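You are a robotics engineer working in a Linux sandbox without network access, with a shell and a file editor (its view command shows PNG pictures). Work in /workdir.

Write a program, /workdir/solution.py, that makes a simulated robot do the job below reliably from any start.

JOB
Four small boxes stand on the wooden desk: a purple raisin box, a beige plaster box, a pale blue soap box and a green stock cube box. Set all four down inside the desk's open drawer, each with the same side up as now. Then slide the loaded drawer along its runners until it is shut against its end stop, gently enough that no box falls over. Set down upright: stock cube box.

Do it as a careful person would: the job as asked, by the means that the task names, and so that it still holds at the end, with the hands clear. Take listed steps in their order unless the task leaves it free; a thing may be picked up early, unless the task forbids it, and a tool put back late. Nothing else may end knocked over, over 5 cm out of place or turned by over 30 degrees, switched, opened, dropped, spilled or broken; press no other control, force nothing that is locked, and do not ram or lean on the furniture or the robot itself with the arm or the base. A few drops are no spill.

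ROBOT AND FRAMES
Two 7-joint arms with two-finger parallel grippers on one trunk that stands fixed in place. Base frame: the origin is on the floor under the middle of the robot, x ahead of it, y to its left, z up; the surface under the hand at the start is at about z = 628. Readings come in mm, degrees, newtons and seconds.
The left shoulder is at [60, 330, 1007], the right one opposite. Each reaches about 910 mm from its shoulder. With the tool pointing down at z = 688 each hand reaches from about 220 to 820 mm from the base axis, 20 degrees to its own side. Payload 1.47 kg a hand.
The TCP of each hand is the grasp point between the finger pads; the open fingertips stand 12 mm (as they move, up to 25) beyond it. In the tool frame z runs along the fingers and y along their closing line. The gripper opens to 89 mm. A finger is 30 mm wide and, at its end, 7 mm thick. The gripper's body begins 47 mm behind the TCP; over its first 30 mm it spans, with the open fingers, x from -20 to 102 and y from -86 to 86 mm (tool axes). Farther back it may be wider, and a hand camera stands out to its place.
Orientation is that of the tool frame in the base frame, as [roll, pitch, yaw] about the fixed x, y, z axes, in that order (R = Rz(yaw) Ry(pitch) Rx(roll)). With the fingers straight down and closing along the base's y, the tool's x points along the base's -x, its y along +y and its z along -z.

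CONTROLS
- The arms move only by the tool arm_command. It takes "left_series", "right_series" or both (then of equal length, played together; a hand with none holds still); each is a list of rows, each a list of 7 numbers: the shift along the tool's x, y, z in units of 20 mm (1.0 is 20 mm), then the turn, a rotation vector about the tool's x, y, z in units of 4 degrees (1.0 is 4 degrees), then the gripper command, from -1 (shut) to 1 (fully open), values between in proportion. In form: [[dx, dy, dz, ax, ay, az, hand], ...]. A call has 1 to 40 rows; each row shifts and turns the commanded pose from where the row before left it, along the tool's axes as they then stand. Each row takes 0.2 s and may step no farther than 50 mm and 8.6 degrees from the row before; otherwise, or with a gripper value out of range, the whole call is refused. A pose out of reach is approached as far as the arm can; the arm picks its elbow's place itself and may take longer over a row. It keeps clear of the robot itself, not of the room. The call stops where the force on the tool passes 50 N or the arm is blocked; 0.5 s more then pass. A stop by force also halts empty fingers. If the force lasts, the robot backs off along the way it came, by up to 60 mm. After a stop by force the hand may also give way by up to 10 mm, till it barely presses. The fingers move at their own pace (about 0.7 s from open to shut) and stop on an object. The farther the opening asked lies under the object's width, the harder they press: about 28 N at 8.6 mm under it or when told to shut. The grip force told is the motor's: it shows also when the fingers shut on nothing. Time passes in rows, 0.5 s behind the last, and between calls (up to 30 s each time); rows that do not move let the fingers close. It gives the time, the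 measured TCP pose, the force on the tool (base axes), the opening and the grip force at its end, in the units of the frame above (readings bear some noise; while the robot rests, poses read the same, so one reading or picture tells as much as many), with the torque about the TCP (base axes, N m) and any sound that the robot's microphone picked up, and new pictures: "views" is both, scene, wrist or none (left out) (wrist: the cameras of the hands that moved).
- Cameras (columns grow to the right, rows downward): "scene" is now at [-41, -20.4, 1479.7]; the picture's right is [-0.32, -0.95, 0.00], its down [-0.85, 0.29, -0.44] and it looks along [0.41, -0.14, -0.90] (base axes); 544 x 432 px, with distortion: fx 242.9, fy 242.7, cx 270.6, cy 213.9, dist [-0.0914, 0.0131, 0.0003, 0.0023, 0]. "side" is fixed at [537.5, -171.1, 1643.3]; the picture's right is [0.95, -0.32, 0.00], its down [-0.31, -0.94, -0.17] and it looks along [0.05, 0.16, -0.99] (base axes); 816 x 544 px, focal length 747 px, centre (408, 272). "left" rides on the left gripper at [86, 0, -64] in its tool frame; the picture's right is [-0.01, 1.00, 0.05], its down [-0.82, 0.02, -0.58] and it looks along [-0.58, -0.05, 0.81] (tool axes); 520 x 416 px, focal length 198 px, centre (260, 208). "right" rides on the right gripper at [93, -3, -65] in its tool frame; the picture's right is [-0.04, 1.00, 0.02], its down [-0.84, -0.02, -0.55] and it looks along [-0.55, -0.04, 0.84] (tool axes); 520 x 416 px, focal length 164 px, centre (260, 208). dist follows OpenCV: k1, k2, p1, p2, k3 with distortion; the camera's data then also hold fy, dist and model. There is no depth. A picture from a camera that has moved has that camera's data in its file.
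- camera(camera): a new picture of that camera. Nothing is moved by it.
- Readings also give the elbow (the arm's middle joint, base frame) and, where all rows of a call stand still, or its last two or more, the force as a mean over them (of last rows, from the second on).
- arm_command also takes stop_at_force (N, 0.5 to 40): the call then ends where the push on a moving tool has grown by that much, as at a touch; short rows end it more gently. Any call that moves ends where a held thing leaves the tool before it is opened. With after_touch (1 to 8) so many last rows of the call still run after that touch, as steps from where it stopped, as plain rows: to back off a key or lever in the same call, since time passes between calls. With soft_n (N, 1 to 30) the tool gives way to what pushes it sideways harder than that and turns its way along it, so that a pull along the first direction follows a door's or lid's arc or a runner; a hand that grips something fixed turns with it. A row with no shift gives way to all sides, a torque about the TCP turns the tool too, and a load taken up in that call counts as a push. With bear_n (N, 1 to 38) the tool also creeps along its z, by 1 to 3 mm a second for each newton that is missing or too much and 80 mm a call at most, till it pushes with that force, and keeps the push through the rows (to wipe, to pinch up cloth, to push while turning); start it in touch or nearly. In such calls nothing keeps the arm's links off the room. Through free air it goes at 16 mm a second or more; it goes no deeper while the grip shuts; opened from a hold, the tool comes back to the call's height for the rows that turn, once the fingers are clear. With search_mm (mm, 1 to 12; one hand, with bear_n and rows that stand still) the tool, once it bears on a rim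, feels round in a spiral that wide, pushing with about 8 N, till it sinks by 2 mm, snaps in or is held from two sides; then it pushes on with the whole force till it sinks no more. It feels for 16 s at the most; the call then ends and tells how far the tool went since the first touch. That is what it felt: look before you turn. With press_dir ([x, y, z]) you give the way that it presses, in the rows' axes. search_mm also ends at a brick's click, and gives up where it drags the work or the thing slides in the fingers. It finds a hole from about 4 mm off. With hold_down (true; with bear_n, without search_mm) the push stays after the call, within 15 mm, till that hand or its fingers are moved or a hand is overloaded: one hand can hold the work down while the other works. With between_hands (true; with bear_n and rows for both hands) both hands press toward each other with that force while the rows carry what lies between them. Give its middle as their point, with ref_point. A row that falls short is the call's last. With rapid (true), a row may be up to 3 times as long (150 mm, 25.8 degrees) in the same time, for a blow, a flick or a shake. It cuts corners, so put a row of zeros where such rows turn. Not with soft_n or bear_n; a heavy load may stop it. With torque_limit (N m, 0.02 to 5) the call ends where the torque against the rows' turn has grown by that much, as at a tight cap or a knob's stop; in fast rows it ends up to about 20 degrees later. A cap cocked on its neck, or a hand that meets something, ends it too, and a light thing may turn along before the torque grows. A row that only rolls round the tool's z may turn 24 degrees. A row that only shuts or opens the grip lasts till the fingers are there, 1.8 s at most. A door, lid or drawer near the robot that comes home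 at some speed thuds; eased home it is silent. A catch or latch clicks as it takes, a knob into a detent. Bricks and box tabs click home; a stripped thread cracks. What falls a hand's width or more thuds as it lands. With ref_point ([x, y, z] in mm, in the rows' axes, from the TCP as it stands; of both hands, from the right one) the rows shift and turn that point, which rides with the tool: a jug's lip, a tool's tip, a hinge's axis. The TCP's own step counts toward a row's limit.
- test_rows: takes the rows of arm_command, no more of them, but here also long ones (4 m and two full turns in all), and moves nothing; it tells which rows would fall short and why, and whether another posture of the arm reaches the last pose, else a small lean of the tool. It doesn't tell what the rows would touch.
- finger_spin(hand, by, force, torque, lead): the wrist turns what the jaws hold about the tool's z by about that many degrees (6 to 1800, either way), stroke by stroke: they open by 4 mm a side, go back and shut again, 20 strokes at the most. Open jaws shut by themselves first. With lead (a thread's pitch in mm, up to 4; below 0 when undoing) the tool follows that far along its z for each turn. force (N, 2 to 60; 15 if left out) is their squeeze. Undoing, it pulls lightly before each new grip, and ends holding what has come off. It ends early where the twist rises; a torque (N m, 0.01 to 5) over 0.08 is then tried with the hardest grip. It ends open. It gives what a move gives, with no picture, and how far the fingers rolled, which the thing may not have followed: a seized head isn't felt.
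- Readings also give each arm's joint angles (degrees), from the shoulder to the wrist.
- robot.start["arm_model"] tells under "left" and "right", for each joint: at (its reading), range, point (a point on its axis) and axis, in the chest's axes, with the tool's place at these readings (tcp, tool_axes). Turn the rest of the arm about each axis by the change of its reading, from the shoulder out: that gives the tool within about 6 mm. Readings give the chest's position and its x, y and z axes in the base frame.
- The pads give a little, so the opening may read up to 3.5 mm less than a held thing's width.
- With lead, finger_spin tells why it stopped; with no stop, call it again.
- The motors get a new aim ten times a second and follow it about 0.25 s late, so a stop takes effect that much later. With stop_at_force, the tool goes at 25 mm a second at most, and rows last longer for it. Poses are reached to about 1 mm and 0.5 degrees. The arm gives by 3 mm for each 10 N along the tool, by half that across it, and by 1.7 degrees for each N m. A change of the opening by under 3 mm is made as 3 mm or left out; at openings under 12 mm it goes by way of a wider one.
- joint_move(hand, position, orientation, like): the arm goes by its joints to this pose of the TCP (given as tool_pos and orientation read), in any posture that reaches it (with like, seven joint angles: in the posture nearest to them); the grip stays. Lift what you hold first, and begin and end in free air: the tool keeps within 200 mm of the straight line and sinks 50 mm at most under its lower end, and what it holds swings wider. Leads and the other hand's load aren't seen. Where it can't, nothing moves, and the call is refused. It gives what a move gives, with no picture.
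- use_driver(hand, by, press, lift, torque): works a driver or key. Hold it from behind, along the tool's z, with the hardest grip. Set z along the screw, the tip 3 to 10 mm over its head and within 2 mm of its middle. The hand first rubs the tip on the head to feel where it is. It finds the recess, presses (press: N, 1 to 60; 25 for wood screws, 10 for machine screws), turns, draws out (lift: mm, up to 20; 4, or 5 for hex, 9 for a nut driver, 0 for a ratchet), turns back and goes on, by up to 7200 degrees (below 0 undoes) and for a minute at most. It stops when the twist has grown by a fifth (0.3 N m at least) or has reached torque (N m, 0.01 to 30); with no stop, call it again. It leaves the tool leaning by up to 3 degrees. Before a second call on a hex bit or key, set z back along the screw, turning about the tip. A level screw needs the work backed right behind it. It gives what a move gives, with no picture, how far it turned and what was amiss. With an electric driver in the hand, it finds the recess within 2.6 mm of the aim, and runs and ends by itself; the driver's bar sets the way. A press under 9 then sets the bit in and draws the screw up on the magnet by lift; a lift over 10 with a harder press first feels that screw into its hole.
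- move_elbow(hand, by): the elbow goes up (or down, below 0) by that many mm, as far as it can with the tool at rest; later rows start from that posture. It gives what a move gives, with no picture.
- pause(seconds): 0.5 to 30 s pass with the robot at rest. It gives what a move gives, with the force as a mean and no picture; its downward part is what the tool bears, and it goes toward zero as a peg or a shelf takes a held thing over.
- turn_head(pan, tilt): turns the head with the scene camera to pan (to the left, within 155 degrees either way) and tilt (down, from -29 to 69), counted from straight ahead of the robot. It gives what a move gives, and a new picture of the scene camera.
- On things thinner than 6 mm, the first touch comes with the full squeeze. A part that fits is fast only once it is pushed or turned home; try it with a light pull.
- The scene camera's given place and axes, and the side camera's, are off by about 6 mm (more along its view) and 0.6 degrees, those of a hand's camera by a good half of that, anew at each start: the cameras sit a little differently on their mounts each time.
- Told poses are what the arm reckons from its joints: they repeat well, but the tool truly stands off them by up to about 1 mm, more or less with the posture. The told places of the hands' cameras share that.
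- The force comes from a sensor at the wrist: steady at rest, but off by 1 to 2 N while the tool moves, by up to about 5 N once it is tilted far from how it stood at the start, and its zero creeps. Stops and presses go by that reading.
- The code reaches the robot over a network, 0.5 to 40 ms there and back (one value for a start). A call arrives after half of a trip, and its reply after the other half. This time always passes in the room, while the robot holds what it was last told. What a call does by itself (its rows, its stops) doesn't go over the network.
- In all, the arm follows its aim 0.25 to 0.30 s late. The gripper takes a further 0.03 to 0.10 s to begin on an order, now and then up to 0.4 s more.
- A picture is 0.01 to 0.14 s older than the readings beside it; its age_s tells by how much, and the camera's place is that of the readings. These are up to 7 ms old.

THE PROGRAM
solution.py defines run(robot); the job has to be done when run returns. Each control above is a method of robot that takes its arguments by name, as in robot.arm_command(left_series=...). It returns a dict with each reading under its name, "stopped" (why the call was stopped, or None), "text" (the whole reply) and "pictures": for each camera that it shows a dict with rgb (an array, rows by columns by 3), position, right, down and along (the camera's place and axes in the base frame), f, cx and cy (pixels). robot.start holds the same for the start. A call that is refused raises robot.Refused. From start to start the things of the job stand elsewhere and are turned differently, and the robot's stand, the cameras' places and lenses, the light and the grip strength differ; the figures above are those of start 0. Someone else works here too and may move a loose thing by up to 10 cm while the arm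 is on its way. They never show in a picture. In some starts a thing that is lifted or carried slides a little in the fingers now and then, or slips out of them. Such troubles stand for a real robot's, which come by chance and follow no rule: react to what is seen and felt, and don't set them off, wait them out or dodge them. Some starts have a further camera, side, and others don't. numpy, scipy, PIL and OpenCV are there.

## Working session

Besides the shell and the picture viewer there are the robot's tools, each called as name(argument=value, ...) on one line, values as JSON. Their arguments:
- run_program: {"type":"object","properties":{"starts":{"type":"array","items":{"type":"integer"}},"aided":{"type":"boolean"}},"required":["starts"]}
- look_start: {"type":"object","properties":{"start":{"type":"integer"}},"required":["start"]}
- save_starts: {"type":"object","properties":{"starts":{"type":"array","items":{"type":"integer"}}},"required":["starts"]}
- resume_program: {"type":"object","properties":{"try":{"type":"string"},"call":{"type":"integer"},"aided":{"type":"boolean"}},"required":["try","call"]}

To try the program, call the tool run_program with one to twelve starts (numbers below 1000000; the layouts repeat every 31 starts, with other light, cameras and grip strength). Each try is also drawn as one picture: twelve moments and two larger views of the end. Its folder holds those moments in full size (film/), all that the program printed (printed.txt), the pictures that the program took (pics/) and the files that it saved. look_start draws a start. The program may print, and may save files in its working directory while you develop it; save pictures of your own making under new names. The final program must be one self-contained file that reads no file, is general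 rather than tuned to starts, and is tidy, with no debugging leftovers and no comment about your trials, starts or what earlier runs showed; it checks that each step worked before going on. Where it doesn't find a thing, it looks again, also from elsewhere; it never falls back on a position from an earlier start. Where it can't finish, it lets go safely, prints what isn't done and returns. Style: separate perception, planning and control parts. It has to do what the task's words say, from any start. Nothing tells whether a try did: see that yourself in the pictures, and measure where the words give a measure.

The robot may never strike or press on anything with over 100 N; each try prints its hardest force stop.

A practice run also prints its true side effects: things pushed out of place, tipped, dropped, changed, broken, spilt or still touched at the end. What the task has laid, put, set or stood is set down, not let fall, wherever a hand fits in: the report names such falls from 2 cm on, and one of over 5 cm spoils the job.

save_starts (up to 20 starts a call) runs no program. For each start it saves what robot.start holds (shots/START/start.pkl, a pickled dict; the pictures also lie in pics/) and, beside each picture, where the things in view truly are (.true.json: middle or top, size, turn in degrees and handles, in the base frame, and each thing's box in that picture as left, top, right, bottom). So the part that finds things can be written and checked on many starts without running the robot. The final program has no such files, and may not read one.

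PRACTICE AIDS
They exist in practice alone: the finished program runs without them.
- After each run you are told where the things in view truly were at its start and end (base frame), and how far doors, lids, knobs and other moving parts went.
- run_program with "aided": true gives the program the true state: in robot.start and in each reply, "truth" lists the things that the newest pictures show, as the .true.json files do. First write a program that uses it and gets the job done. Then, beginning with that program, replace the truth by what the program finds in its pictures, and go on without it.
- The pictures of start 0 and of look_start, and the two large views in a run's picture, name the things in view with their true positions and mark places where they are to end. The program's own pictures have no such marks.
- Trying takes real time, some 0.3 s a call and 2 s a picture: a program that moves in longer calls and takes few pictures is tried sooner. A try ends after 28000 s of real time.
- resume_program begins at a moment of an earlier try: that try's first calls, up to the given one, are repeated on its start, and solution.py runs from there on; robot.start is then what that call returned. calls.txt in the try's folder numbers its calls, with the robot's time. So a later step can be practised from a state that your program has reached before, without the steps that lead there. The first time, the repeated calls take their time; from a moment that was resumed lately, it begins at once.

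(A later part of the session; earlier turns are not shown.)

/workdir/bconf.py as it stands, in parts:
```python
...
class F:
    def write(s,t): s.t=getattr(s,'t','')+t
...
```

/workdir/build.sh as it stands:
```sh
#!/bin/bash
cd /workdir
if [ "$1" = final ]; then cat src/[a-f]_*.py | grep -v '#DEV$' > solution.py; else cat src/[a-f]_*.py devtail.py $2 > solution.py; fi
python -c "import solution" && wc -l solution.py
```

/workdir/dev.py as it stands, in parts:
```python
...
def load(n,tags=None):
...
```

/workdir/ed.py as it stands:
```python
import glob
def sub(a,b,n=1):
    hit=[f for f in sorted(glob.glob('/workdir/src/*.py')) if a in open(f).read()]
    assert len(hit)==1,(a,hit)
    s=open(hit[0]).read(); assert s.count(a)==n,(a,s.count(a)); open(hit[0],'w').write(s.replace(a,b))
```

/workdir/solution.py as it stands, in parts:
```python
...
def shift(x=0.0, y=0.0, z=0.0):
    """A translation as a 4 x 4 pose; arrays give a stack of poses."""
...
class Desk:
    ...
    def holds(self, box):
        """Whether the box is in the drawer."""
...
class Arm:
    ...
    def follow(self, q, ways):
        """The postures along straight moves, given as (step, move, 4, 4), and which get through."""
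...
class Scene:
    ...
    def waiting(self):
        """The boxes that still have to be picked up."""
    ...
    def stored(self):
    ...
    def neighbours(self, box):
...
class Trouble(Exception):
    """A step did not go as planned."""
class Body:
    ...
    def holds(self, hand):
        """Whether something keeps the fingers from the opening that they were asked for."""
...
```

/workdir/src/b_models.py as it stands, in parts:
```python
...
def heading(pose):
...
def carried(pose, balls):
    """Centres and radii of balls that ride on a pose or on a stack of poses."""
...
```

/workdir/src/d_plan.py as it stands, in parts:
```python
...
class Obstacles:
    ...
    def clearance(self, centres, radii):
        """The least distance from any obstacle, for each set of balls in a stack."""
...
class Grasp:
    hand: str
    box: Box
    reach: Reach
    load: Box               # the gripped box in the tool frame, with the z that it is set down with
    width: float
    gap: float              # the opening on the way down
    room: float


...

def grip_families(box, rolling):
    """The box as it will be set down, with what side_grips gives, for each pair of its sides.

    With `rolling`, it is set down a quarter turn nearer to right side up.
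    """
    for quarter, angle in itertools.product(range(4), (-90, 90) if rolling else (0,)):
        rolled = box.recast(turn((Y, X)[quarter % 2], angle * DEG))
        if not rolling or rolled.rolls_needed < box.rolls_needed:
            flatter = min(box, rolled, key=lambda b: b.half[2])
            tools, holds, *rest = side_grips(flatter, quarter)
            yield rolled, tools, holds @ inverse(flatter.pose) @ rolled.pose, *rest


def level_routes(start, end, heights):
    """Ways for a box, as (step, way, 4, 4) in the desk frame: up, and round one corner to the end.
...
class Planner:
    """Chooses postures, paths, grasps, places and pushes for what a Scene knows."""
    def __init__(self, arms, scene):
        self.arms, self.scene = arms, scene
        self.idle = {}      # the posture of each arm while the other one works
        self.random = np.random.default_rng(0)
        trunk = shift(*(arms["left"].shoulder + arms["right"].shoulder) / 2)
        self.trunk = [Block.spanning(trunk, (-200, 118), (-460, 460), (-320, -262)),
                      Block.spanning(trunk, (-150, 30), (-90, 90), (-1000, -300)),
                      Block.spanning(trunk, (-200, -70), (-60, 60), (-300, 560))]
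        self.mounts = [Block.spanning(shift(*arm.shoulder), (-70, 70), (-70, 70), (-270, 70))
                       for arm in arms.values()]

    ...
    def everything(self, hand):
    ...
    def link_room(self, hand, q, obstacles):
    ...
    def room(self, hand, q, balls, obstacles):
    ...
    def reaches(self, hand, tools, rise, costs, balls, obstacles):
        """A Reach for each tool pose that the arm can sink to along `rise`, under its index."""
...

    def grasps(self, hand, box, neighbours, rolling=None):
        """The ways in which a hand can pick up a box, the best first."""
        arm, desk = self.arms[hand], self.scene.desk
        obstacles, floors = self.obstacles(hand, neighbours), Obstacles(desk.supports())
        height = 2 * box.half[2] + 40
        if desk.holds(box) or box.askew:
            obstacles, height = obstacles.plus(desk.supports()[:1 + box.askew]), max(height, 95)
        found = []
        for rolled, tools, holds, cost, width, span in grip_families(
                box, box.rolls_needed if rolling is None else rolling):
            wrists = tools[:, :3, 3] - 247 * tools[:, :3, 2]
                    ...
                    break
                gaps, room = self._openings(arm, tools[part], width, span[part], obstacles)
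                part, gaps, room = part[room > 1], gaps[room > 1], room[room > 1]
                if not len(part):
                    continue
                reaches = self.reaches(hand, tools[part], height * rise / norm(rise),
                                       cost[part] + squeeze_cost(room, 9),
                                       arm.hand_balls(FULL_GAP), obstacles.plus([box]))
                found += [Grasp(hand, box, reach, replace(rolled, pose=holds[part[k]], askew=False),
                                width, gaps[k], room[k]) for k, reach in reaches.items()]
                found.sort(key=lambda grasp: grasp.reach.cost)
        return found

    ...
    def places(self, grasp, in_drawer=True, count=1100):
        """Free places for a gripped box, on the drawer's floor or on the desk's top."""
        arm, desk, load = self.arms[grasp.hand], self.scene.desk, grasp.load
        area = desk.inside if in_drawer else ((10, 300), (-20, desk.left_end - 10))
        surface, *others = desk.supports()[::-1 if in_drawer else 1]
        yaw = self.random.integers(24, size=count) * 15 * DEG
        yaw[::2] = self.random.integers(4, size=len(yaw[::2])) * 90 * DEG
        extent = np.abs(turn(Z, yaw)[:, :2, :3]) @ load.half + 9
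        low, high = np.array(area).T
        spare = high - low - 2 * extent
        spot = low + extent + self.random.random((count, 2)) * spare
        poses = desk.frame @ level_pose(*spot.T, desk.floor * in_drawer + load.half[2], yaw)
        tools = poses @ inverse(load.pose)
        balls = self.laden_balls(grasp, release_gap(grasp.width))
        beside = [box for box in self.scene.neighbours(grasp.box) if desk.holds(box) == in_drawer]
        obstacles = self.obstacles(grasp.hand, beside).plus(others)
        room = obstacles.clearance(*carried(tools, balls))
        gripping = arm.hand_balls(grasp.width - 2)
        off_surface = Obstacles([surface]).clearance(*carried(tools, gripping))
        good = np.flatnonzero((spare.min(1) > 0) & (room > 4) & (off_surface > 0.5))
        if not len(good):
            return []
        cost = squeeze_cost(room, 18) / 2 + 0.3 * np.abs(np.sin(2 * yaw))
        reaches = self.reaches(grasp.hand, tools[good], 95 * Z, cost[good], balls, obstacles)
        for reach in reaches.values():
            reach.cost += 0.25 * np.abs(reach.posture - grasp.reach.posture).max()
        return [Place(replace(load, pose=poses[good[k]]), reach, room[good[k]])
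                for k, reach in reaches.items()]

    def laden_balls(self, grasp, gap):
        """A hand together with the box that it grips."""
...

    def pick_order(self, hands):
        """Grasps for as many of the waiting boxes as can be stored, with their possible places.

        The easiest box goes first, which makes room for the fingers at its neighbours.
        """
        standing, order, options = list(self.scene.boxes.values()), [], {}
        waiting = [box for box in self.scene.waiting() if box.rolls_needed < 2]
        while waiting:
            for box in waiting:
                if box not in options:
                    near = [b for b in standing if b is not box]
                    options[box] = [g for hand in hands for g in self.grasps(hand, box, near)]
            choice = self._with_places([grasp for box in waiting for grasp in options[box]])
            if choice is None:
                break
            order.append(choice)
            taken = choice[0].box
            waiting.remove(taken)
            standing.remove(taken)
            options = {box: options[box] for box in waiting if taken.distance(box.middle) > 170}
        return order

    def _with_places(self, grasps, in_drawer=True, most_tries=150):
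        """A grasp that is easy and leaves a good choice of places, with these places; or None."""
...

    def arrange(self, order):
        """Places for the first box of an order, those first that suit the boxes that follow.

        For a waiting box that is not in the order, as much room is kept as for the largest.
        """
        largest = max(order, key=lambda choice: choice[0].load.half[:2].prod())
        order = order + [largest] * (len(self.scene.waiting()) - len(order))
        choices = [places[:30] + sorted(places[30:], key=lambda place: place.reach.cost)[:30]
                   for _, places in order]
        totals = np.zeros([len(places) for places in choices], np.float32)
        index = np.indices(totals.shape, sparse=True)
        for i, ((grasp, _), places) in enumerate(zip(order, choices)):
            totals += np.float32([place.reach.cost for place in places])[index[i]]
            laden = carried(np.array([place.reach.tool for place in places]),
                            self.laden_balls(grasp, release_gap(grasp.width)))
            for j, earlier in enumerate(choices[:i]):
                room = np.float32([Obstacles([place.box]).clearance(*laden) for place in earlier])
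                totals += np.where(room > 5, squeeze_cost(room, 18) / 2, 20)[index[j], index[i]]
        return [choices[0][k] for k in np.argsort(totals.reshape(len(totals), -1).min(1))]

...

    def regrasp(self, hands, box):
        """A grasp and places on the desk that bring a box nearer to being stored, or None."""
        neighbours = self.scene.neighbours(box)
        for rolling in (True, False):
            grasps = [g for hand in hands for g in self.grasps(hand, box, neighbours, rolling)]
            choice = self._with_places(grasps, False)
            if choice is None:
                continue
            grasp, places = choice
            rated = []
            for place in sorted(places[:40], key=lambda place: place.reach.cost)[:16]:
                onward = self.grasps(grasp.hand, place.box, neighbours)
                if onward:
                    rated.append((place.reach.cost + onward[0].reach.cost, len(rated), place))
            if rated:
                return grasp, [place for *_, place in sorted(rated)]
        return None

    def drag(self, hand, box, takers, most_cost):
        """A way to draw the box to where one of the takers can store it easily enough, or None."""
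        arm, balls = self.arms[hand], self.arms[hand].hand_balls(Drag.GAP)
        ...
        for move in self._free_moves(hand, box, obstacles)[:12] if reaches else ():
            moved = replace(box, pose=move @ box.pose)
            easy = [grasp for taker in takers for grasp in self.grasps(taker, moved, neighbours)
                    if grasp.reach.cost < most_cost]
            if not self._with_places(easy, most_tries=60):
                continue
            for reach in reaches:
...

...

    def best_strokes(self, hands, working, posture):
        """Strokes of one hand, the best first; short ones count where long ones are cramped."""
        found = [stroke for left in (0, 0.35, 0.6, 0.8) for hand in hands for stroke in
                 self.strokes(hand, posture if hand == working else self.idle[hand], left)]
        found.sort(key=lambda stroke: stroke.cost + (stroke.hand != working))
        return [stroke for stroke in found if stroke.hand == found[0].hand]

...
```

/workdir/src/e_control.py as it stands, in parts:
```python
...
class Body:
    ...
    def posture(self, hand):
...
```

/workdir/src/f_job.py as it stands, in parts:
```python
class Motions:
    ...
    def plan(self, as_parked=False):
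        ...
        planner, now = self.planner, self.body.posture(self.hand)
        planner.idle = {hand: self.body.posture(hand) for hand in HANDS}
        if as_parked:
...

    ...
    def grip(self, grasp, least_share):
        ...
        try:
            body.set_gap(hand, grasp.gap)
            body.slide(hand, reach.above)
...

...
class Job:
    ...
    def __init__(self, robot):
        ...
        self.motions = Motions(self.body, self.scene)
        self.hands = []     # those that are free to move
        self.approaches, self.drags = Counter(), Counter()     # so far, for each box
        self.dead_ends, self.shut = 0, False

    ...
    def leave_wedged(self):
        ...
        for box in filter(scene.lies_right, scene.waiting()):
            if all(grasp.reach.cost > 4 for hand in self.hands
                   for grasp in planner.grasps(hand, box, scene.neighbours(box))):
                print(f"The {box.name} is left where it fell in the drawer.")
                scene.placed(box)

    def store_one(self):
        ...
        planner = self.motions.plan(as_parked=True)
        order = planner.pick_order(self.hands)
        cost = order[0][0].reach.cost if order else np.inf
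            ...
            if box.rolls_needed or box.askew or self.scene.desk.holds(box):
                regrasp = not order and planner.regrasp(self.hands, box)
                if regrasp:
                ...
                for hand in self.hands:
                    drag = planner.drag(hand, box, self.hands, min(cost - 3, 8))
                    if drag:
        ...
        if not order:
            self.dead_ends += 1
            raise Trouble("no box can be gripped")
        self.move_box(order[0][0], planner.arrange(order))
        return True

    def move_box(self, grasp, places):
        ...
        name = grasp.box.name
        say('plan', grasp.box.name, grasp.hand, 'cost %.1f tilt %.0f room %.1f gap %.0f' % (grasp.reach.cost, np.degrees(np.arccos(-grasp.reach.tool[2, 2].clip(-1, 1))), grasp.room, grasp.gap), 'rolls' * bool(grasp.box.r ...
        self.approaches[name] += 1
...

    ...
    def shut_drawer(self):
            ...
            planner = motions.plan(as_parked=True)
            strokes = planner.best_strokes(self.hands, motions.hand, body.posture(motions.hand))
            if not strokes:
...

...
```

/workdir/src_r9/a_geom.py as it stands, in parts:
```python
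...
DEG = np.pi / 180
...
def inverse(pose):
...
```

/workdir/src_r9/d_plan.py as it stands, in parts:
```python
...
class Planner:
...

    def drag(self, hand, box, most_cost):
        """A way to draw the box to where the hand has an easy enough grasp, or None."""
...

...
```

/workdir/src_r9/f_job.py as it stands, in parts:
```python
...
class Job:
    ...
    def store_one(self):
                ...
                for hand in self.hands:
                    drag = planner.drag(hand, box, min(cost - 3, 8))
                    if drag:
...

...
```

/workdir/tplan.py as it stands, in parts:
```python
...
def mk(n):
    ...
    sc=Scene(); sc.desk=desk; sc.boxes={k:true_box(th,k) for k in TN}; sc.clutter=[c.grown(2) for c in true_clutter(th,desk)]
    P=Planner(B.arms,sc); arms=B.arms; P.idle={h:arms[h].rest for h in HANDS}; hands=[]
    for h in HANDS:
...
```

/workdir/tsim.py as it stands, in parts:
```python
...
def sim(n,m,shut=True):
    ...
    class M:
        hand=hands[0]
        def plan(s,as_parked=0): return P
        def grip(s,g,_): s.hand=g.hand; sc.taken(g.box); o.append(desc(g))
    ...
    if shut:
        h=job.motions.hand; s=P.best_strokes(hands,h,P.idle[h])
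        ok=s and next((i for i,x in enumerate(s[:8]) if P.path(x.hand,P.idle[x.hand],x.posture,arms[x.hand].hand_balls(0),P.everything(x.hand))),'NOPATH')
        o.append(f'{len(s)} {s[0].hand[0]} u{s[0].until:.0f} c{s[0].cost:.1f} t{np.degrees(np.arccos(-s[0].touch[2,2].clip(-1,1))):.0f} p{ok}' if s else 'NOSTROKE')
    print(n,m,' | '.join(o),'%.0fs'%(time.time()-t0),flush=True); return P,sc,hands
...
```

View /workdir/v/a.png

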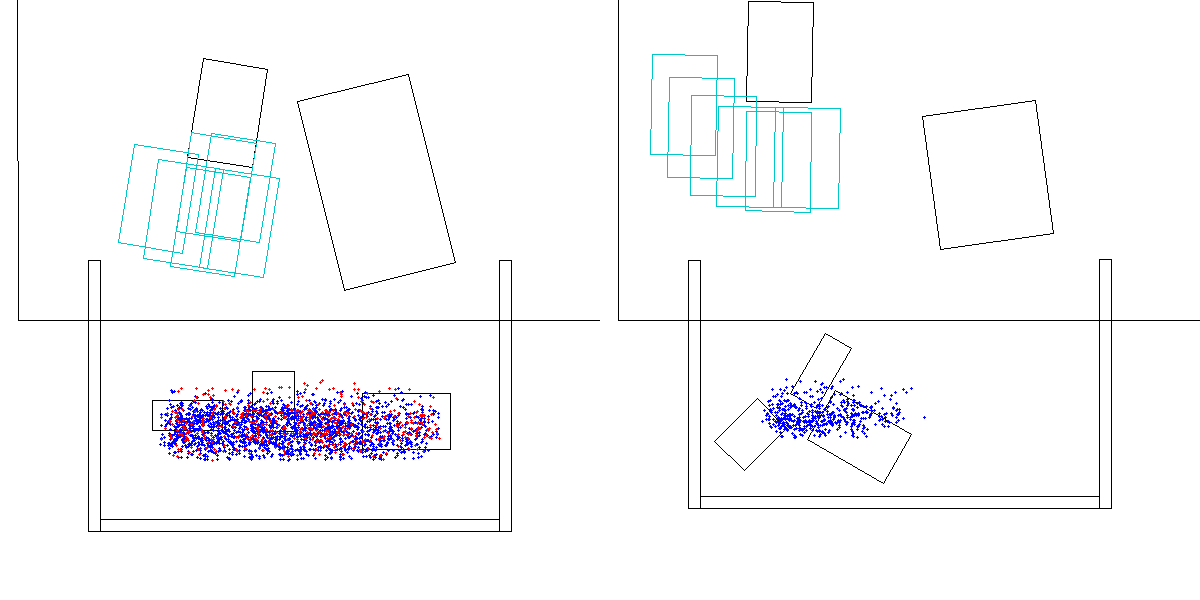

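```bash
cd /workdir && python - <<'P'
from ed import sub
sub('''    def arrange(self, order):
        """Places for the first box of an order, those first that suit the boxes that follow.

        For a waiting box that is not in the order, as much room is kept as for the largest.
        """
        largest = max(order, key=lambda choice: choice[0].load.half[:2].prod())
        order = order + [largest] * (len(self.scene.waiting()) - len(order))
''','''    def stand_ins(self, hands, order):
        """Grasps and places for the boxes left out of an order, as if they stood handy."""
        choices = []
        for box in self.scene.waiting():
            if all(grasp.box is not box for grasp, _ in order):
                handy = replace(box, pose=self.scene.desk.frame @ shift(50, 130, box.half[2]))
                choices.append(self._with_places(self.grasps(hands, handy, self.scene.stored())))
        return [choice for choice in choices if choice]

    def arrange(self, order):
        """Places for the first box of an order, those first that suit the boxes that follow."""
''')
sub('planner.arrange(order))','planner.arrange(order + planner.stand_ins(self.hands, order)))')
sub('''    def grasps(self, hand, box, neighbours, rolling=None):
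        """The ways in which a hand can pick up a box, the best first."""
''','''    def grasps(self, hands, box, neighbours, rolling=None):
        """The ways in which the hands can pick up a box from among others, the best first."""
        rolling = box.rolls_needed if rolling is None else rolling
        found = [grasp for hand in hands for grasp in self._grasps(hand, box, neighbours, rolling)]
        return sorted(found, key=lambda grasp: grasp.reach.cost)

    def _grasps(self, hand, box, neighbours, rolling):
''')
sub('''grip_families(
                box, box.rolls_needed if rolling is None else rolling):
''','''grip_families(box, rolling):
            cost = cost + 0.6 * (hand != self.working)
''')
sub('''                found += [Grasp(hand, box, reach, replace(rolled, pose=holds[part[k]], askew=False),
                                width, gaps[k], room[k]) for k, reach in reaches.items()]
''','''                found += [Grasp(hand, box, neighbours, reach,
                                replace(rolled, pose=holds[part[k]], askew=False), width, gaps[k])
                          for k, reach in reaches.items()]
''')
sub('''    box: Box
    reach: Reach
    load: Box ''','''    box: Box
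    neighbours: list
    reach: Reach
    load: Box ''')
sub('''on the way down
    room: float
''','''on the way down
''')
sub("'cost %.1f tilt %.0f room %.1f gap %.0f'","'cost %.1f tilt %.0f gap %.0f'")
sub("grasp.room, grasp.gap)","grasp.gap)")
sub('self.scene.neighbours(grasp.box) if desk','grasp.neighbours if desk')
sub('''                    near = [b for b in standing if b is not box]
                    options[box] = [g for hand in hands for g in self.grasps(hand, box, near)]
''','''                    options[box] = self.grasps(hands, box, [b for b in standing if b is not box])
''')
sub('''            grasps = [g for hand in hands for g in self.grasps(hand, box, neighbours, rolling)]
            choice = self._with_places(grasps, False)
''','''            choice = self._with_places(self.grasps(hands, box, neighbours, rolling), False)
''')
sub('self.grasps(grasp.hand, place.box, neighbours)','self.grasps(hands, place.box, neighbours)')
sub('''            moved = replace(box, pose=move @ box.pose)
            easy = [grasp for taker in takers for grasp in self.grasps(taker, moved, neighbours)
                    if grasp.reach.cost < most_cost]
''','''            grasps = self.grasps(takers, replace(box, pose=move @ box.pose), neighbours)
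            easy = [grasp for grasp in grasps if grasp.reach.cost < most_cost]
''')
sub('''            if all(grasp.reach.cost > 4 for hand in self.hands
                   for grasp in planner.grasps(hand, box, scene.neighbours(box))):
                print(f"The {box.name} is left where it fell in the drawer.")
''','''            grasps = planner.grasps(self.hands, box, scene.neighbours(box))
            if not grasps or grasps[0].reach.cost > 4:
                print(f"The {box.name} is left where it lies in the drawer.")
''')
sub('''        self.idle = {}      # the posture''','''        self.hands = []     # those that are free to move
        self.working = None
        self.idle = {}      # the posture''')
sub('''        planner.idle = {hand: self.body''','''        planner.working = self.hand
        planner.idle = {hand: self.body''')
sub('def best_strokes(self, hands, working, posture)','def best_strokes(self, hands, posture)')
sub('hand == working else','hand == self.working else')
sub('stroke.hand != working','stroke.hand != self.working')
sub('best_strokes(self.hands, motions.hand, body','best_strokes(self.hands, body')
sub('''            self.dead_ends += 1
            raise Trouble("no box can be gripped")''','''            self.dead_ends += 1
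            if self.dead_ends == 2:
                self.scene.set_down.clear()     # so the drawer is packed anew
            raise Trouble("no box can be gripped and given a place")''')
# the planner knows the free hands itself
import re
s=open('src/d_plan.py').read()
s=s.replace('(self, hands, ','(self, ').replace('(self, hands)','(self)').replace('.grasps(hands, ','.grasps(').replace('.grasps(takers, ','.grasps(').replace('for hand in hands ','for hand in self.hands ').replace('box, takers, most_cost','box, most_cost').replace('to where one of the takers can store it easily enough','to where it can be stored easily enough')
open('src/d_plan.py','w').write(s)
s=open('src/f_job.py').read()
s=s.replace('(self.hands, ','(').replace('pick_order(self.hands)','pick_order()').replace('box, self.hands, min','box, min').replace('        self.hands = []     # those that are free to move\n','        self.hands = self.motions.planner.hands\n')
open('src/f_job.py','w').write(s)
s=open('tsim.py').read()
s=s.replace('def plan(s,as_parked=0): return P','def plan(s,as_parked=0): P.working=s.hand; return P').replace('P.best_strokes(hands,h,P.idle[h])','job.motions.plan().best_strokes(P.idle[h])').replace("{len(s)} ","")
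open('tsim.py','w').write(s)
s=open('tplan.py').read().replace('hands=[]','hands=P.hands'); open('tplan.py','w').write(s)
P
export OMP_NUM_THREADS=1 OPENBLAS_NUM_THREADS=1; (python tsim.py 0 0 & python tsim.py 1 0; wait) 2>&1 | sort -n > v/sim.txt; grep -E "FAIL|NO|DRAG|DESK| c[4-9]| c1[0-9]| r[0-9] | u[1-9]|Err" v/sim.txt; ./build.sh final;  awk 'length>100' solution.py
```

```text
0 0 rai r c1 t0 r16 | sto l c1 t7 r19 | soa l c1 t14 r18 | pla r c6 t22 r16 NOCARRY | r u97 c5.2 t0 p0 31s
6 6 sto r c0 t0 r17 | soa r c0 t0 r14 | rai r c0 t0 r13 | pla r c1 t21 r13 NOCARRY | r u0 c1.6 t42 p0 28s
8 8 pla r c0 t14 r7 | soa r c1 t21 r8 | sto r c4 t45 r13 | DRAG rai | rai r c1 t14 r10 | r u0 c1.7 t42 p0 17s
9 9 rai r c0 t0 r12 | sto r c0 t0 r18 | pla r c0 t7 r9 | soa r c0 t14 r14 | r u0 c1.6 t42 p0 22s
10 10 pla l c0 t0 r33 | soa l c0 t7 r17 | sto l c0 t14 r16 | rai l c3 t36 r21 | l u103 c4.4 t12 p0 20s
11 11 rai l c0 t0 r14 | sto l c0 t0 r11 | soa l c6 t7 r9 | pla l c0 t0 r14 | l u0 c1.8 t42 p0 23s
12 12 rai l c0 t0 r23 | soa l c0 t7 r18 | sto l c2 t36 r21 | FAIL [('pla', [903, 945])] | l u0 c2.2 t42 p0 42s
13 13 pla l c0 t7 r17 | soa l c0 t14 r13 | sto l c2 t7 r17 | DRAG rai | rai l c0 t14 r18 | l u0 c2.4 t42 p0 30s
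14 14 rai l c0 t0 r5 | sto l c0 t14 r13 | soa l c1 t28 r8 | DRAG pla | pla l c3 t45 r10 | l u0 c1.6 t42 p0 28s
18 18 pla r c0 t0 r23 | soa r c0 t7 r17 | sto r c1 t28 r22 | rai l c1 t7 r15 | l u82 c4.1 t12 p0 20s
19 19 rai r c0 t0 r19 | sto r c0 t0 r18 | pla l c1 t14 r20 | soa l c1 t14 r14 | l u97 c4.4 t0 p0 16s
20 20 rai r c0 t0 r12 | soa r c0 t0 r8 | sto r c1 t21 r8 | pla r c5 t16 r13 | r u0 c1.7 t42 p2 32s
21 21 sto r c0 t14 r17 | rai r c3 t45 r18 | soa r c5 t28 r12 | pla r c5 t22 r15 | r u0 c2.1 t42 p0 21s
23 23 sto l c0 t0 r13 | pla r c1 t14 r10 | soa r c2 t21 r11 | rai l c1 t7 r9 | l u0 c1.8 t42 p0 28s
24 24 rai r c1 t21 r26 | sto l c2 t28 r12 | pla r c4 t36 r17 | DRAG soa | soa r c0 t7 r21 | r u90 c4.1 t0 p0 24s
25 25 rai l c0 t0 r18 | sto l c0 t0 r19 | pla l c1 t28 r25 | soa l c6 t8 r15 | l u0 c2.8 t42 p0 20s
26 26 rai l c0 t0 r39 | sto l c0 t0 r18 | soa l c0 t0 r22 | DRAG pla | pla l c0 t0 r19 | l u0 c2.9 t42 p0 25s
27 27 sto l c0 t0 r19 | soa l c0 t0 r6 | rai l c1 t28 r15 | DRAG pla | pla l c1 t21 r14 | l u0 c2.0 t52 p0 30s
30 30 rai r c0 t0 r8 | sto r c0 t14 r15 | soa r c1 t14 r13 | DRAG pla | pla r c2 t21 r6 | r u0 c2.0 t42 p0 26s
2442 solution.py
        found = [grasp for hand in self.hands for grasp in self._grasps(hand, box, neighbours, rolling)]
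            np.arange(0, 360, 30) * DEG, (-195, -150, -100, -55, 55, 100, 150, 195), (14, 26, 42, 62))
```

```bash
cd /workdir && python - <<'P'
from ed import sub
sub('''        choices = [places[:30] + sorted(places[30:], key=lambda place: place.reach.cost)[:30]
''','''        few = (250, 250, 110, 32)[len(order) - 1]   # taken as they come, and as many by their cost
        choices = [places[:few] + sorted(places[few:], key=lambda place: place.reach.cost)[:few]
''')
sub('/ 2, 20)[index','/ 2, 99)[index')
sub('''        found = [grasp for hand in self.hands for grasp in self._grasps(hand, box, neighbours, rolling)]
''','''        found = sum((self._grasps(hand, box, neighbours, rolling) for hand in self.hands), [])
''')
sub('''            np.arange(0, 360, 30) * DEG, (-195, -150, -100, -55, 55, 100, 150, 195), (14, 26, 42, 62))''','''            np.arange(0, 360, 30) * DEG, (-195, -125, -55, 55, 125, 195), (14, 26, 42, 62))''')
P
export OMP_NUM_THREADS=1 OPENBLAS_NUM_THREADS=1; (python tsim.py 0 0 & python tsim.py 1 0; wait) 2>&1 | sort -n > v/sim.txt; grep -E "FAIL|NO|DESK| c[7-9]| c1[0-9]| r[0-7] |Err" v/sim.txt;  awk '{print $(NF-5),$(NF-4),$(NF-3),$(NF-1)}' v/sim.txt | tr '\n' ';'
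```

```text
0 0 rai r c1 t0 r16 | sto l c1 t7 r20 | soa l c1 t14 r18 | pla r c6 t22 r16 NOCARRY | r u97 c5.2 t0 p0 28s
6 6 sto r c0 t0 r17 | soa r c0 t0 r14 | rai r c0 t0 r13 | pla r c1 t21 r13 NOCARRY | r u0 c1.6 t42 p0 29s
8 8 pla r c0 t14 r7 | soa r c1 t21 r8 | sto r c4 t45 r13 | DRAG rai | rai r c1 t14 r10 | r u0 c1.7 t42 p0 15s
14 14 rai l c0 t0 r5 | sto l c0 t14 r13 | soa l c1 t28 r8 | DRAG pla | pla l c3 t45 r10 | l u0 c1.6 t42 p0 24s
27 27 sto l c0 t0 r19 | soa l c0 t0 r6 | rai l c1 t28 r8 | DRAG pla | pla l c1 t21 r13 | l u0 c2.0 t52 p0 26s
30 30 rai r c0 t0 r8 | sto r c0 t14 r15 | soa r c1 t14 r13 | DRAG pla | pla r c2 t21 r6 | r u0 c2.0 t42 p0 22s
r u97 c5.2 p0;l u0 c1.9 p0;l u0 c2.8 p1;r u0 c1.7 p0;l u0 c1.5 p0;r u0 c1.6 p0;r u0 c1.6 p0;l u0 c1.6 p0;r u0 c1.7 p0;r u0 c1.6 p0;l u103 c4.4 p0;l u0 c2.1 p0;l u0 c2.2 p0;l u0 c2.4 p0;l u0 c1.6 p0;l u0 c1.9 p0;l u0 c2.0 p0;l u0 c2.0 p0;l u82 c4.1 p0;l u97 c4.4 p0;r u0 c1.7 p3;r u0 c2.1 p0;l u0 c2.7 p0;l u0 c2.1 p0;r u90 c4.1 p0;l u0 c2.8 p0;l u0 c2.9 p0;l u0 c2.0 p0;r u0 c1.7 p0;l u0 c1.7 p0;r u0 c2.0 p0;
```

```bash
cd /workdir && export OMP_NUM_THREADS=1 OPENBLAS_NUM_THREADS=1; (python tsim.py 0 7 & python tsim.py 1 7; wait) 2>&1 | sort -n > v/sim7.txt; grep -E "FAIL|NO|DESK| c[7-9]| c1[0-9]|Err" v/sim7.txt
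```

```text
8 15 rai r c0 t0 r12 | sto r c2 t21 r12 | soa r c2 t21 r8 | FAIL [('pla', [922, 938])] 6s
24 0 rai r c1 t7 r21 | sto l c1 t0 r16 | soa l c1 t14 r19 | pla r c7 t22 r15 12s
30 6 sto r c1 t21 r9 | soa r c1 t21 r8 | rai l c2 t21 r9 | FAIL [('pla', [963, 976])] 10s
```

```bash
cd /workdir && cat > t38.py <<'P'
from tsim import *
import dev
old=Planner.carry
def carry(self,grasp,now,tool,place):
    w=old(self,grasp,now,tool,place)
    if w is None:
        hand, load, desk = grasp.hand, grasp.load, self.scene.desk
        start, end = inverse(desk.frame) @ [tool @ load.pose, place.box.pose]
        routes = level_routes(start, end, load.half[2] + np.array([36, 48, 68, 100])); tools = desk.frame @ routes @ inverse(load.pose)
        postures, through = self.arms[hand].follow(np.tile(now, (tools.shape[1], 1)),tools)
        balls = self.laden_balls(grasp, grasp.width); ob=self.everything(hand)
        hr=ob.clearance(*carried(tools,balls)); lr=self.link_room(hand,postures,ob); k=np.argmax(np.minimum(hr,lr).min(0)-999*~through)
        print(start[:3,3],round(heading(start)/DEG),end[:3,3],round(heading(end)/DEG),'through',through.sum(),'hand',hr[:,k].min().round(),hr[:,k].argmin(),'link',lr[:,k].min().round(),lr[:,k].argmin(),'link0',self.link_room(hand,now[None],ob),np.degrees(now).round(),np.degrees(place.reach.posture[6]).round())
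    return w
Planner.carry=carry
for n in map(int,sys.argv[1:]): sim(n,n,False)
P
python t38.py 0 6
```

```text
[211.1  44.9  16.4] -165 [-117.8 -108.6  -95.5] 180 through 144 hand 1.0 2 link 33.0 0 link0 [8.2] [21. 64. -4. 59. -6. 37.  4.] 5.0
[211.1  44.9  16.4] -165 [-115.1 -123.3  -95.5] 90 through 124 hand 1.0 2 link 50.0 0 link0 [8.2] [21. 64. -4. 59. -6. 37.  4.] 124.0
[211.1  44.9  16.4] -165 [-138.  -108.7  -95.5] 90 through 124 hand 1.0 2 link 33.0 0 link0 [8.2] [21. 64. -4. 59. -6. 37.  4.] 128.0
[211.1  44.9  16.4] -165 [-109.3 -117.7  -95.5] -90 through 128 hand 9.0 2 link 31.0 3 link0 [8.2] [21. 64. -4. 59. -6. 37.  4.] -123.0
[211.1  44.9  16.4] -165 [-118.6 -124.6  -95.5] -90 through 128 hand 9.0 2 link 31.0 3 link0 [8.2] [21. 64. -4. 59. -6. 37.  4.] -125.0
[211.1  44.9  16.4] -165 [-115.7 -115.2  -95.5] -90 through 128 hand 9.0 2 link 31.0 3 link0 [8.2] [21. 64. -4. 59. -6. 37.  4.] -124.0
[211.1  44.9  16.4] -165 [-119.3 -112.4  -95.5] -90 through 128 hand 9.0 2 link 31.0 3 link0 [8.2] [21. 64. -4. 59. -6. 37.  4.] -124.0
[211.1  44.9  16.4] -165 [-122.7 -116.5  -95.5] -90 through 128 hand 9.0 2 link 31.0 3 link0 [8.2] [21. 64. -4. 59. -6. 37.  4.] -124.0
0 0 rai r c1 t0 r16 | sto l c1 t7 r20 | soa l c1 t14 r18 | pla r c6 t22 r16 NOCARRY 29s
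[284.1  39.6  13. ] 167 [-113.1  -68.4  -95.5] 0 through 104 hand 3.0 2 link 50.0 0 link0 [30.1] [-29.  67.   4.  51.   5.  42. -23.] 133.0
[284.1  39.6  13. ] 167 [-73.5 -53.7 -95.5] -150 through 116 hand -5.0 4 link 49.0 1 link0 [30.1] [-29.  67.   4.  51.   5.  42. -23.] -111.0
[284.1  39.6  13. ] 167 [-103.   -68.   -95.5] 0 through 104 hand 3.0 2 link 50.0 0 link0 [30.1] [-29.  67.   4.  51.   5.  42. -23.] 133.0
[284.1  39.6  13. ] 167 [-100.5  -66.4  -95.5] -135 through 108 hand -4.0 5 link 49.0 1 link0 [30.1] [-29.  67.   4.  51.   5.  42. -23.] -123.0
[284.1  39.6  13. ] 167 [-108.7  -62.3  -95.5] 15 through 108 hand 3.0 2 link 50.0 0 link0 [30.1] [-29.  67.   4.  51.   5.  42. -23.] 122.0
[284.1  39.6  13. ] 167 [-80.2 -50.1 -95.5] 165 through 120 hand -4.0 4 link 49.0 0 link0 [30.1] [-29.  67.   4.  51.   5.  42. -23.] -68.0
[284.1  39.6  13. ] 167 [-92.9 -70.9 -95.5] -15 through 100 hand 4.0 2 link 50.0 0 link0 [30.1] [-29.  67.   4.  51.   5.  42. -23.] 145.0
[284.1  39.6  13. ] 167 [-74.9 -48.6 -95.5] -165 through 116 hand -4.0 5 link 49.0 1 link0 [30.1] [-29.  67.   4.  51.   5.  42. -23.] -97.0
6 6 sto r c0 t0 r17 | soa r c0 t0 r14 | rai r c0 t0 r13 | pla r c1 t21 r13 NOCARRY 26s
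```

```bash
cd /workdir && python - <<'P'
from ed import sub
sub('end[1, 3], 3), 90], heights','end[1, 3], 3), 80, 170], heights')
P
python t38.py 0 6 | cut -c1-150; ./build.sh dev; cp -r src src_r11
```

```text
[211.1  44.9  16.4] -165 [-117.8 -108.6  -95.5] 180 through 168 hand 9.0 1 link 33.0 0 link0 [8.2] [21. 64. -4. 59. -6. 37.  4.] 5.0
[211.1  44.9  16.4] -165 [-115.1 -123.3  -95.5] 90 through 148 hand 9.0 1 link 33.0 0 link0 [8.2] [21. 64. -4. 59. -6. 37.  4.] 124.0
[211.1  44.9  16.4] -165 [-138.  -108.7  -95.5] 90 through 148 hand 9.0 1 link 33.0 0 link0 [8.2] [21. 64. -4. 59. -6. 37.  4.] 128.0
0 0 rai r c1 t0 r16 | sto l c1 t7 r20 | soa l c1 t14 r18 | pla r c6 t22 r23 18s
[284.1  39.6  13. ] 167 [-113.1  -68.4  -95.5] 0 through 136 hand 11.0 2 link 49.0 0 link0 [30.1] [-29.  67.   4.  51.   5.  42. -23.] 133.0
6 6 sto r c0 t0 r17 | soa r c0 t0 r14 | rai r c0 t0 r13 | pla r c1 t21 r9 13s
2513 solution.py
```

run_program(starts=[136,138,139,141,143,148,146,147,149,151,153,155], aided=true)

```text
start 136: the program ran to its end; ended at 294 s after 168 calls; force stops 0; side effects: none; picture: runs/011_start136/film.png
truly, at the start (base frame, mm): box of raisins middle [714.0, 206.0, 746.0], turned 33.0 degrees; inside of the left desk drawer top [633.0, -31.0, 627.0], turned -86.0 degrees; box of plasters middle [881.0, 59.0, 747.0], turned 175.0 degrees; soap box middle [712.0, 53.0, 750.0], turned 102.0 degrees; stock cube box middle [866.0, 210.0, 760.0], turned 35.0 degrees; left desk drawer middle [624.0, -32.0, 641.0], slid to 247.2 (shut 0.0, open 300.0)
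truly, at the end (base frame, mm): box of raisins middle [786.0, -19.0, 638.0], turned -11.0 degrees; box of plasters middle [832.0, 110.0, 639.0], turned -101.0 degrees; soap box middle [826.0, -125.0, 642.0], turned 94.0 degrees; stock cube box middle [870.0, -20.0, 652.0], turned 34.0 degrees; left desk drawer middle [871.0, -15.0, 641.0], slid to -0.0 (shut 0.0, open 300.0)
truly, parts that move: left desk drawer slides from 0 (shut) to 300 (open) mm: 247.2 at the start, -0 to 247.2 on the way, -0 at the end
Looking again, as the raisin box does not show where it was expected.
All four boxes are in the shut drawer.

start 138: the program ran to its end; ended at 314 s after 163 calls; force stops 0; side effects: none; picture: runs/011_start138/film.png
truly, at the start (base frame, mm): box of raisins middle [670.0, 185.0, 751.0], turned 27.0 degrees; inside of the left desk drawer top [769.0, -14.0, 632.0], turned -48.0 degrees; box of plasters middle [907.0, 271.0, 752.0], turned -139.0 degrees; soap box middle [813.0, 17.0, 755.0], turned -46.0 degrees; stock cube box middle [797.0, 168.0, 765.0], turned 13.0 degrees; left desk drawer middle [763.0, -20.0, 647.0], slid to 224.6 (shut 0.0, open 300.0)
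truly, at the end (base frame, mm): box of raisins middle [799.0, 162.0, 643.0], turned 87.0 degrees; box of plasters middle [929.0, 61.0, 644.0], turned 162.0 degrees; soap box middle [879.0, 148.0, 647.0], turned 26.0 degrees; stock cube box middle [804.0, 224.0, 657.0], turned -3.0 degrees; left desk drawer middle [931.0, 130.0, 647.0], slid to -0.0 (shut 0.0, open 300.0)
truly, parts that move: left desk drawer slides from 0 (shut) to 300 (open) mm: 224.6 at the start, -0 to 224.6 on the way, -0 at the end
Looking again, as the fingertips did not land on the plaster box.
All four boxes are in the shut drawer.

start 139: the program ran to its end; ended at 359 s after 227 calls; force stops 0; side effects: none; picture: runs/011_start139/film.png
truly, at the start (base frame, mm): box of raisins middle [430.0, 594.0, 755.0], turned -30.0 degrees; inside of the left desk drawer top [483.0, 319.0, 636.0], turned -43.0 degrees; box of plasters middle [665.0, 602.0, 756.0], turned -71.0 degrees; soap box middle [585.0, 417.0, 759.0], turned 47.0 degrees; stock cube box middle [564.0, 556.0, 769.0], turned 109.0 degrees; left desk drawer middle [478.0, 313.0, 651.0], slid to 275.6 (shut 0.0, open 300.0); speaker middle [698.0, 420.0, 839.0], turned -35.0 degrees
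truly, at the end (base frame, mm): box of raisins middle [747.0, 381.0, 647.0], turned 137.0 degrees; box of plasters middle [645.0, 504.0, 648.0], turned -43.0 degrees; soap box middle [562.0, 594.0, 651.0], turned 137.0 degrees; stock cube box middle [678.0, 406.0, 661.0], turned 46.0 degrees; left desk drawer middle [667.0, 514.0, 651.0], slid to -0.0 (shut 0.0, open 300.0)
truly, parts that move: left desk drawer slides from 0 (shut) to 300 (open) mm: 275.6 at the start, -0 to 275.6 on the way, -0 at the end; right desk drawer slides from 0 (shut) to 300 (open) mm: -0 at the start, -0 to -0 on the way, -0 at the end
Looking again, as the raisin box slipped out of the fingers.
Looking again, as the raisin box slipped out of the fingers.
Looking again, as the raisin box slipped out of the fingers.
All four boxes are in the shut drawer.

start 141: the program ran to its end; ended at 333 s after 196 calls; force stops 0; side effects: none; picture: runs/011_start141/film.png
truly, at the start (base frame, mm): box of raisins middle [370.0, 600.0, 753.0], turned 113.0 degrees; inside of the left desk drawer top [482.0, 343.0, 634.0], turned -42.0 degrees; box of plasters middle [514.0, 554.0, 755.0], turned -74.0 degrees; soap box middle [590.0, 453.0, 757.0], turned 48.0 degrees; stock cube box middle [570.0, 660.0, 767.0], turned -179.0 degrees; left desk drawer middle [476.0, 337.0, 649.0], slid to 288.6 (shut 0.0, open 300.0); speaker middle [703.0, 459.0, 837.0], turned -34.0 degrees
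truly, at the end (base frame, mm): box of raisins middle [610.0, 632.0, 645.0], turned 48.0 degrees; box of plasters middle [656.0, 539.0, 647.0], turned -132.0 degrees; soap box middle [780.0, 516.0, 649.0], turned 48.0 degrees; stock cube box middle [739.0, 437.0, 659.0], turned 138.0 degrees; left desk drawer middle [669.0, 552.0, 649.0], slid to -0.0 (shut 0.0, open 300.0)
truly, parts that move: left desk drawer slides from 0 (shut) to 300 (open) mm: 288.6 at the start, -0 to 288.6 on the way, -0 at the end; right desk drawer slides from 0 (shut) to 300 (open) mm: -0 at the start, -0 to -0 on the way, -0 at the end
Looking again, as the stock cube box slipped out of the fingers.
Looking again, as the stock cube box slipped out of the fingers.
All four boxes are in the shut drawer.

start 143: the program ran to its end; ended at 278 s after 155 calls; force stops 0; side effects: none; picture: runs/011_start143/film.png
truly, at the start (base frame, mm): box of raisins middle [579.0, -84.0, 743.0], turned -80.0 degrees; inside of the left desk drawer top [426.0, -164.0, 624.0], turned -94.0 degrees; box of plasters middle [737.0, 14.0, 745.0], turned -53.0 degrees; soap box middle [567.0, -181.0, 747.0], turned -4.0 degrees; stock cube box middle [709.0, -128.0, 757.0], turned -162.0 degrees; left desk drawer middle [418.0, -163.0, 639.0], slid to 277.0 (shut 0.0, open 300.0); speaker middle [645.0, -268.0, 827.0], turned -90.0 degrees; storage box lid middle [642.0, -462.0, 888.0], turned -94.0 degrees; storage box middle [642.0, -462.0, 807.0], turned -94.0 degrees
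truly, at the end (base frame, mm): box of raisins middle [690.0, -73.0, 635.0], turned -94.0 degrees; box of plasters middle [664.0, -311.0, 637.0], turned -94.0 degrees; soap box middle [725.0, -183.0, 639.0], turned -4.0 degrees; stock cube box middle [606.0, -113.0, 649.0], turned 176.0 degrees; left desk drawer middle [694.0, -183.0, 639.0], slid to -0.0 (shut 0.0, open 300.0); storage box lid middle [642.0, -462.0, 888.0], turned -94.0 degrees
truly, parts that move: left desk drawer slides from 0 (shut) to 300 (open) mm: 277 at the start, -0 to 277 on the way, -0 at the end
All four boxes are in the shut drawer.

start 148: the program ran to its end; ended at 369 s after 207 calls; force stops 0; side effects: none; picture: runs/011_start148/film.png
truly, at the start (base frame, mm): box of raisins middle [683.0, 85.0, 755.0], turned -88.0 degrees; inside of the left desk drawer top [503.0, -116.0, 636.0], turned -90.0 degrees; box of plasters middle [776.0, 83.0, 756.0], turned 72.0 degrees; soap box middle [625.0, -123.0, 759.0], turned 0.0 degrees; stock cube box middle [728.0, -84.0, 769.0], turned -78.0 degrees; left desk drawer middle [495.0, -116.0, 650.0], slid to 256.3 (shut 0.0, open 300.0); speaker middle [705.0, -202.0, 809.0], turned -82.0 degrees; storage box lid middle [720.0, -397.0, 900.0], turned -90.0 degrees; storage box middle [720.0, -397.0, 819.0], turned -90.0 degrees
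truly, at the end (base frame, mm): box of raisins middle [683.0, -104.0, 647.0], turned -15.0 degrees; box of plasters middle [690.0, 8.0, 648.0], turned 151.0 degrees; soap box middle [665.0, -180.0, 651.0], turned 0.0 degrees; stock cube box middle [705.0, -267.0, 661.0], turned -90.0 degrees; left desk drawer middle [751.0, -115.0, 650.0], slid to -0.0 (shut 0.0, open 300.0); storage box lid middle [720.0, -397.0, 900.0], turned -90.0 degrees
truly, parts that move: left desk drawer slides from 0 (shut) to 300 (open) mm: 256.3 at the start, -0 to 256.3 on the way, -0 at the end; right desk drawer slides from 0 (shut) to 300 (open) mm: -0 at the start, -0 to -0 on the way, -0 at the end
Looking again, as the fingers did not close on the soap box as expected.
All four boxes are in the shut drawer.

start 146: the program ran to its end; ended at 270 s after 155 calls; force stops 0; side effects: none; picture: runs/011_start146/film.png
truly, at the start (base frame, mm): box of raisins middle [690.0, 543.0, 759.0], turned 20.0 degrees; inside of the left desk drawer top [736.0, 228.0, 640.0], turned -1.0 degrees; box of plasters middle [611.0, 435.0, 760.0], turned -91.0 degrees; soap box middle [745.0, 385.0, 763.0], turned 89.0 degrees; stock cube box middle [512.0, 462.0, 773.0], turned -31.0 degrees; left desk drawer middle [735.0, 219.0, 655.0], slid to 292.2 (shut 0.0, open 300.0)
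truly, at the end (base frame, mm): box of raisins middle [730.0, 468.0, 651.0], turned -1.0 degrees; box of plasters middle [649.0, 534.0, 652.0], turned -91.0 degrees; soap box middle [744.0, 555.0, 655.0], turned 89.0 degrees; stock cube box middle [646.0, 426.0, 665.0], turned -91.0 degrees; left desk drawer middle [740.0, 511.0, 655.0], slid to -0.0 (shut 0.0, open 300.0)
truly, parts that move: left desk drawer slides from 0 (shut) to 300 (open) mm: 292.2 at the start, -0 to 292.2 on the way, -0 at the end
Looking again, as the raisin box does not show where it was expected.
All four boxes are in the shut drawer.

start 147: the program ran to its end; ended at 349 s after 193 calls; force stops 0; side effects: kraft bag was pushed out of place; picture: runs/011_start147/film.png
truly, at the start (base frame, mm): box of raisins middle [763.0, 125.0, 755.0], turned 67.0 degrees; inside of the left desk drawer top [651.0, -101.0, 636.0], turned -46.0 degrees; box of plasters middle [699.0, 46.0, 756.0], turned 48.0 degrees; soap box middle [703.0, -61.0, 759.0], turned 44.0 degrees; stock cube box middle [595.0, 102.0, 769.0], turned 151.0 degrees; left desk drawer middle [645.0, -107.0, 651.0], slid to 200.0 (shut 0.0, open 300.0); living room door lever middle [152.0, 744.0, 1024.0], turned to -0.0 degrees (shut 0.0, open 40.0); speaker middle [816.0, -63.0, 839.0], turned -38.0 degrees; storage box lid middle [962.0, -192.0, 900.0], turned -46.0 degrees
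truly, at the end (base frame, mm): box of raisins middle [644.0, 25.0, 647.0], turned 134.0 degrees; box of plasters middle [744.0, -25.0, 648.0], turned -136.0 degrees; soap box middle [812.0, -95.0, 651.0], turned 44.0 degrees; stock cube box middle [687.0, 81.0, 661.0], turned 44.0 degrees; left desk drawer middle [789.0, 32.0, 651.0], slid to -0.0 (shut 0.0, open 300.0); living room door lever middle [152.0, 744.0, 1024.0], turned to -0.0 degrees (shut 0.0, open 40.0)
truly, parts that move: left desk drawer slides from 0 (shut) to 300 (open) mm: 200 at the start, -0 to 200 on the way, -0 at the end; living room door lever turns from 0 (shut) to 40 (open) degrees: -0 at the start, -0 to -0 on the way, -0 at the end
Looking again, as the plaster box slipped out of the fingers.
All four boxes are in the shut drawer.

start 149: the program ran to its end; ended at 457 s after 268 calls; force stops 0; side effects: none; picture: runs/011_start149/film.png
truly, at the start (base frame, mm): box of raisins middle [517.0, 520.0, 759.0], turned -18.0 degrees; inside of the left desk drawer top [781.0, 384.0, 640.0], turned 7.0 degrees; box of plasters middle [675.0, 493.0, 760.0], turned 22.0 degrees; soap box middle [771.0, 529.0, 763.0], turned 97.0 degrees; stock cube box middle [606.0, 605.0, 773.0], turned 64.0 degrees; left desk drawer middle [781.0, 376.0, 655.0], slid to 279.7 (shut 0.0, open 300.0)
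truly, at the end (base frame, mm): box of raisins middle [643.0, 565.0, 651.0], turned -83.0 degrees; box of plasters middle [635.0, 662.0, 652.0], turned -84.0 degrees; soap box middle [812.0, 641.0, 655.0], turned -174.0 degrees; stock cube box middle [713.0, 554.0, 665.0], turned 97.0 degrees; left desk drawer middle [749.0, 654.0, 655.0], slid to -0.0 (shut 0.0, open 300.0)
truly, parts that move: left desk drawer slides from 0 (shut) to 300 (open) mm: 279.7 at the start, -0 to 279.7 on the way, -0 at the end
Looking again, as the fingers met something on their way round the raisin box.
Looking again, as the soap box slipped out of the fingers.
Looking again, as the soap box does not show where it was expected.
Looking again, as the soap box does not show where it was expected.
Looking again, as the soap box does not show where it was expected.
All four boxes are in the shut drawer.

start 151: the program ran to its end; ended at 301 s after 158 calls; force stops 0; side effects: none; picture: runs/011_start151/film.png
truly, at the start (base frame, mm): box of raisins middle [847.0, 199.0, 742.0], turned 31.0 degrees; inside of the left desk drawer top [573.0, -40.0, 623.0], turned -84.0 degrees; box of plasters middle [816.0, 34.0, 743.0], turned 101.0 degrees; soap box middle [681.0, 22.0, 746.0], turned 90.0 degrees; stock cube box middle [692.0, 141.0, 756.0], turned 103.0 degrees; left desk drawer middle [564.0, -41.0, 638.0], slid to 210.2 (shut 0.0, open 300.0); storage box lid middle [773.0, -302.0, 887.0], turned -84.0 degrees; speaker middle [738.0, -105.0, 796.0], turned -85.0 degrees
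truly, at the end (base frame, mm): box of raisins middle [749.0, -59.0, 634.0], turned 6.0 degrees; box of plasters middle [721.0, -142.0, 635.0], turned 21.0 degrees; soap box middle [679.0, 20.0, 638.0], turned -174.0 degrees; stock cube box middle [680.0, 122.0, 648.0], turned 96.0 degrees; left desk drawer middle [773.0, -18.0, 638.0], slid to -0.0 (shut 0.0, open 300.0)
truly, parts that move: left desk drawer slides from 0 (shut) to 300 (open) mm: 210.2 at the start, -0 to 210.2 on the way, -0 at the end; right desk drawer slides from 0 (shut) to 300 (open) mm: -0 at the start, -0 to -0 on the way, -0 at the end
All four boxes are in the shut drawer.

start 153: the program ran to its end; ended at 248 s after 138 calls; force stops 0; side effects: none; picture: runs/011_start153/film.png
truly, at the start (base frame, mm): box of raisins middle [384.0, 705.0, 745.0], turned 90.0 degrees; inside of the left desk drawer top [483.0, 431.0, 626.0], turned -42.0 degrees; box of plasters middle [562.0, 644.0, 747.0], turned -150.0 degrees; soap box middle [567.0, 516.0, 749.0], turned 48.0 degrees; stock cube box middle [500.0, 743.0, 759.0], turned -110.0 degrees; left desk drawer middle [477.0, 425.0, 641.0], slid to 253.9 (shut 0.0, open 300.0); speaker middle [680.0, 522.0, 829.0], turned -34.0 degrees
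truly, at the end (base frame, mm): box of raisins middle [595.0, 615.0, 637.0], turned 138.0 degrees; box of plasters middle [631.0, 525.0, 639.0], turned -132.0 degrees; soap box middle [499.0, 648.0, 641.0], turned 154.0 degrees; stock cube box middle [710.0, 481.0, 651.0], turned 138.0 degrees; left desk drawer middle [646.0, 615.0, 641.0], slid to -0.0 (shut 0.0, open 300.0)
truly, parts that move: left desk drawer slides from 0 (shut) to 300 (open) mm: 253.9 at the start, -0 to 253.9 on the way, -0 at the end
All four boxes are in the shut drawer.

start 155: the program ran to its end; ended at 289 s after 158 calls; force stops 0; side effects: none; picture: runs/011_start155/film.png
truly, at the start (base frame, mm): box of raisins middle [647.0, 32.0, 747.0], turned -92.0 degrees; inside of the left desk drawer top [496.0, -175.0, 628.0], turned -86.0 degrees; box of plasters middle [781.0, -110.0, 748.0], turned -161.0 degrees; soap box middle [639.0, -171.0, 751.0], turned 4.0 degrees; stock cube box middle [704.0, 24.0, 761.0], turned -81.0 degrees; left desk drawer middle [488.0, -175.0, 643.0], slid to 278.0 (shut 0.0, open 300.0); speaker middle [725.0, -245.0, 831.0], turned -78.0 degrees; storage box lid middle [754.0, -439.0, 892.0], turned -86.0 degrees; storage box middle [754.0, -439.0, 811.0], turned -86.0 degrees
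truly, at the end (base frame, mm): box of raisins middle [761.0, -62.0, 639.0], turned -86.0 degrees; box of plasters middle [756.0, -263.0, 640.0], turned -86.0 degrees; soap box middle [795.0, -152.0, 643.0], turned 4.0 degrees; stock cube box middle [671.0, -69.0, 653.0], turned -176.0 degrees; left desk drawer middle [765.0, -155.0, 643.0], slid to -0.0 (shut 0.0, open 300.0)
truly, parts that move: left desk drawer slides from 0 (shut) to 300 (open) mm: 278 at the start, -0 to 278 on the way, -0 at the end
All four boxes are in the shut drawer.
```

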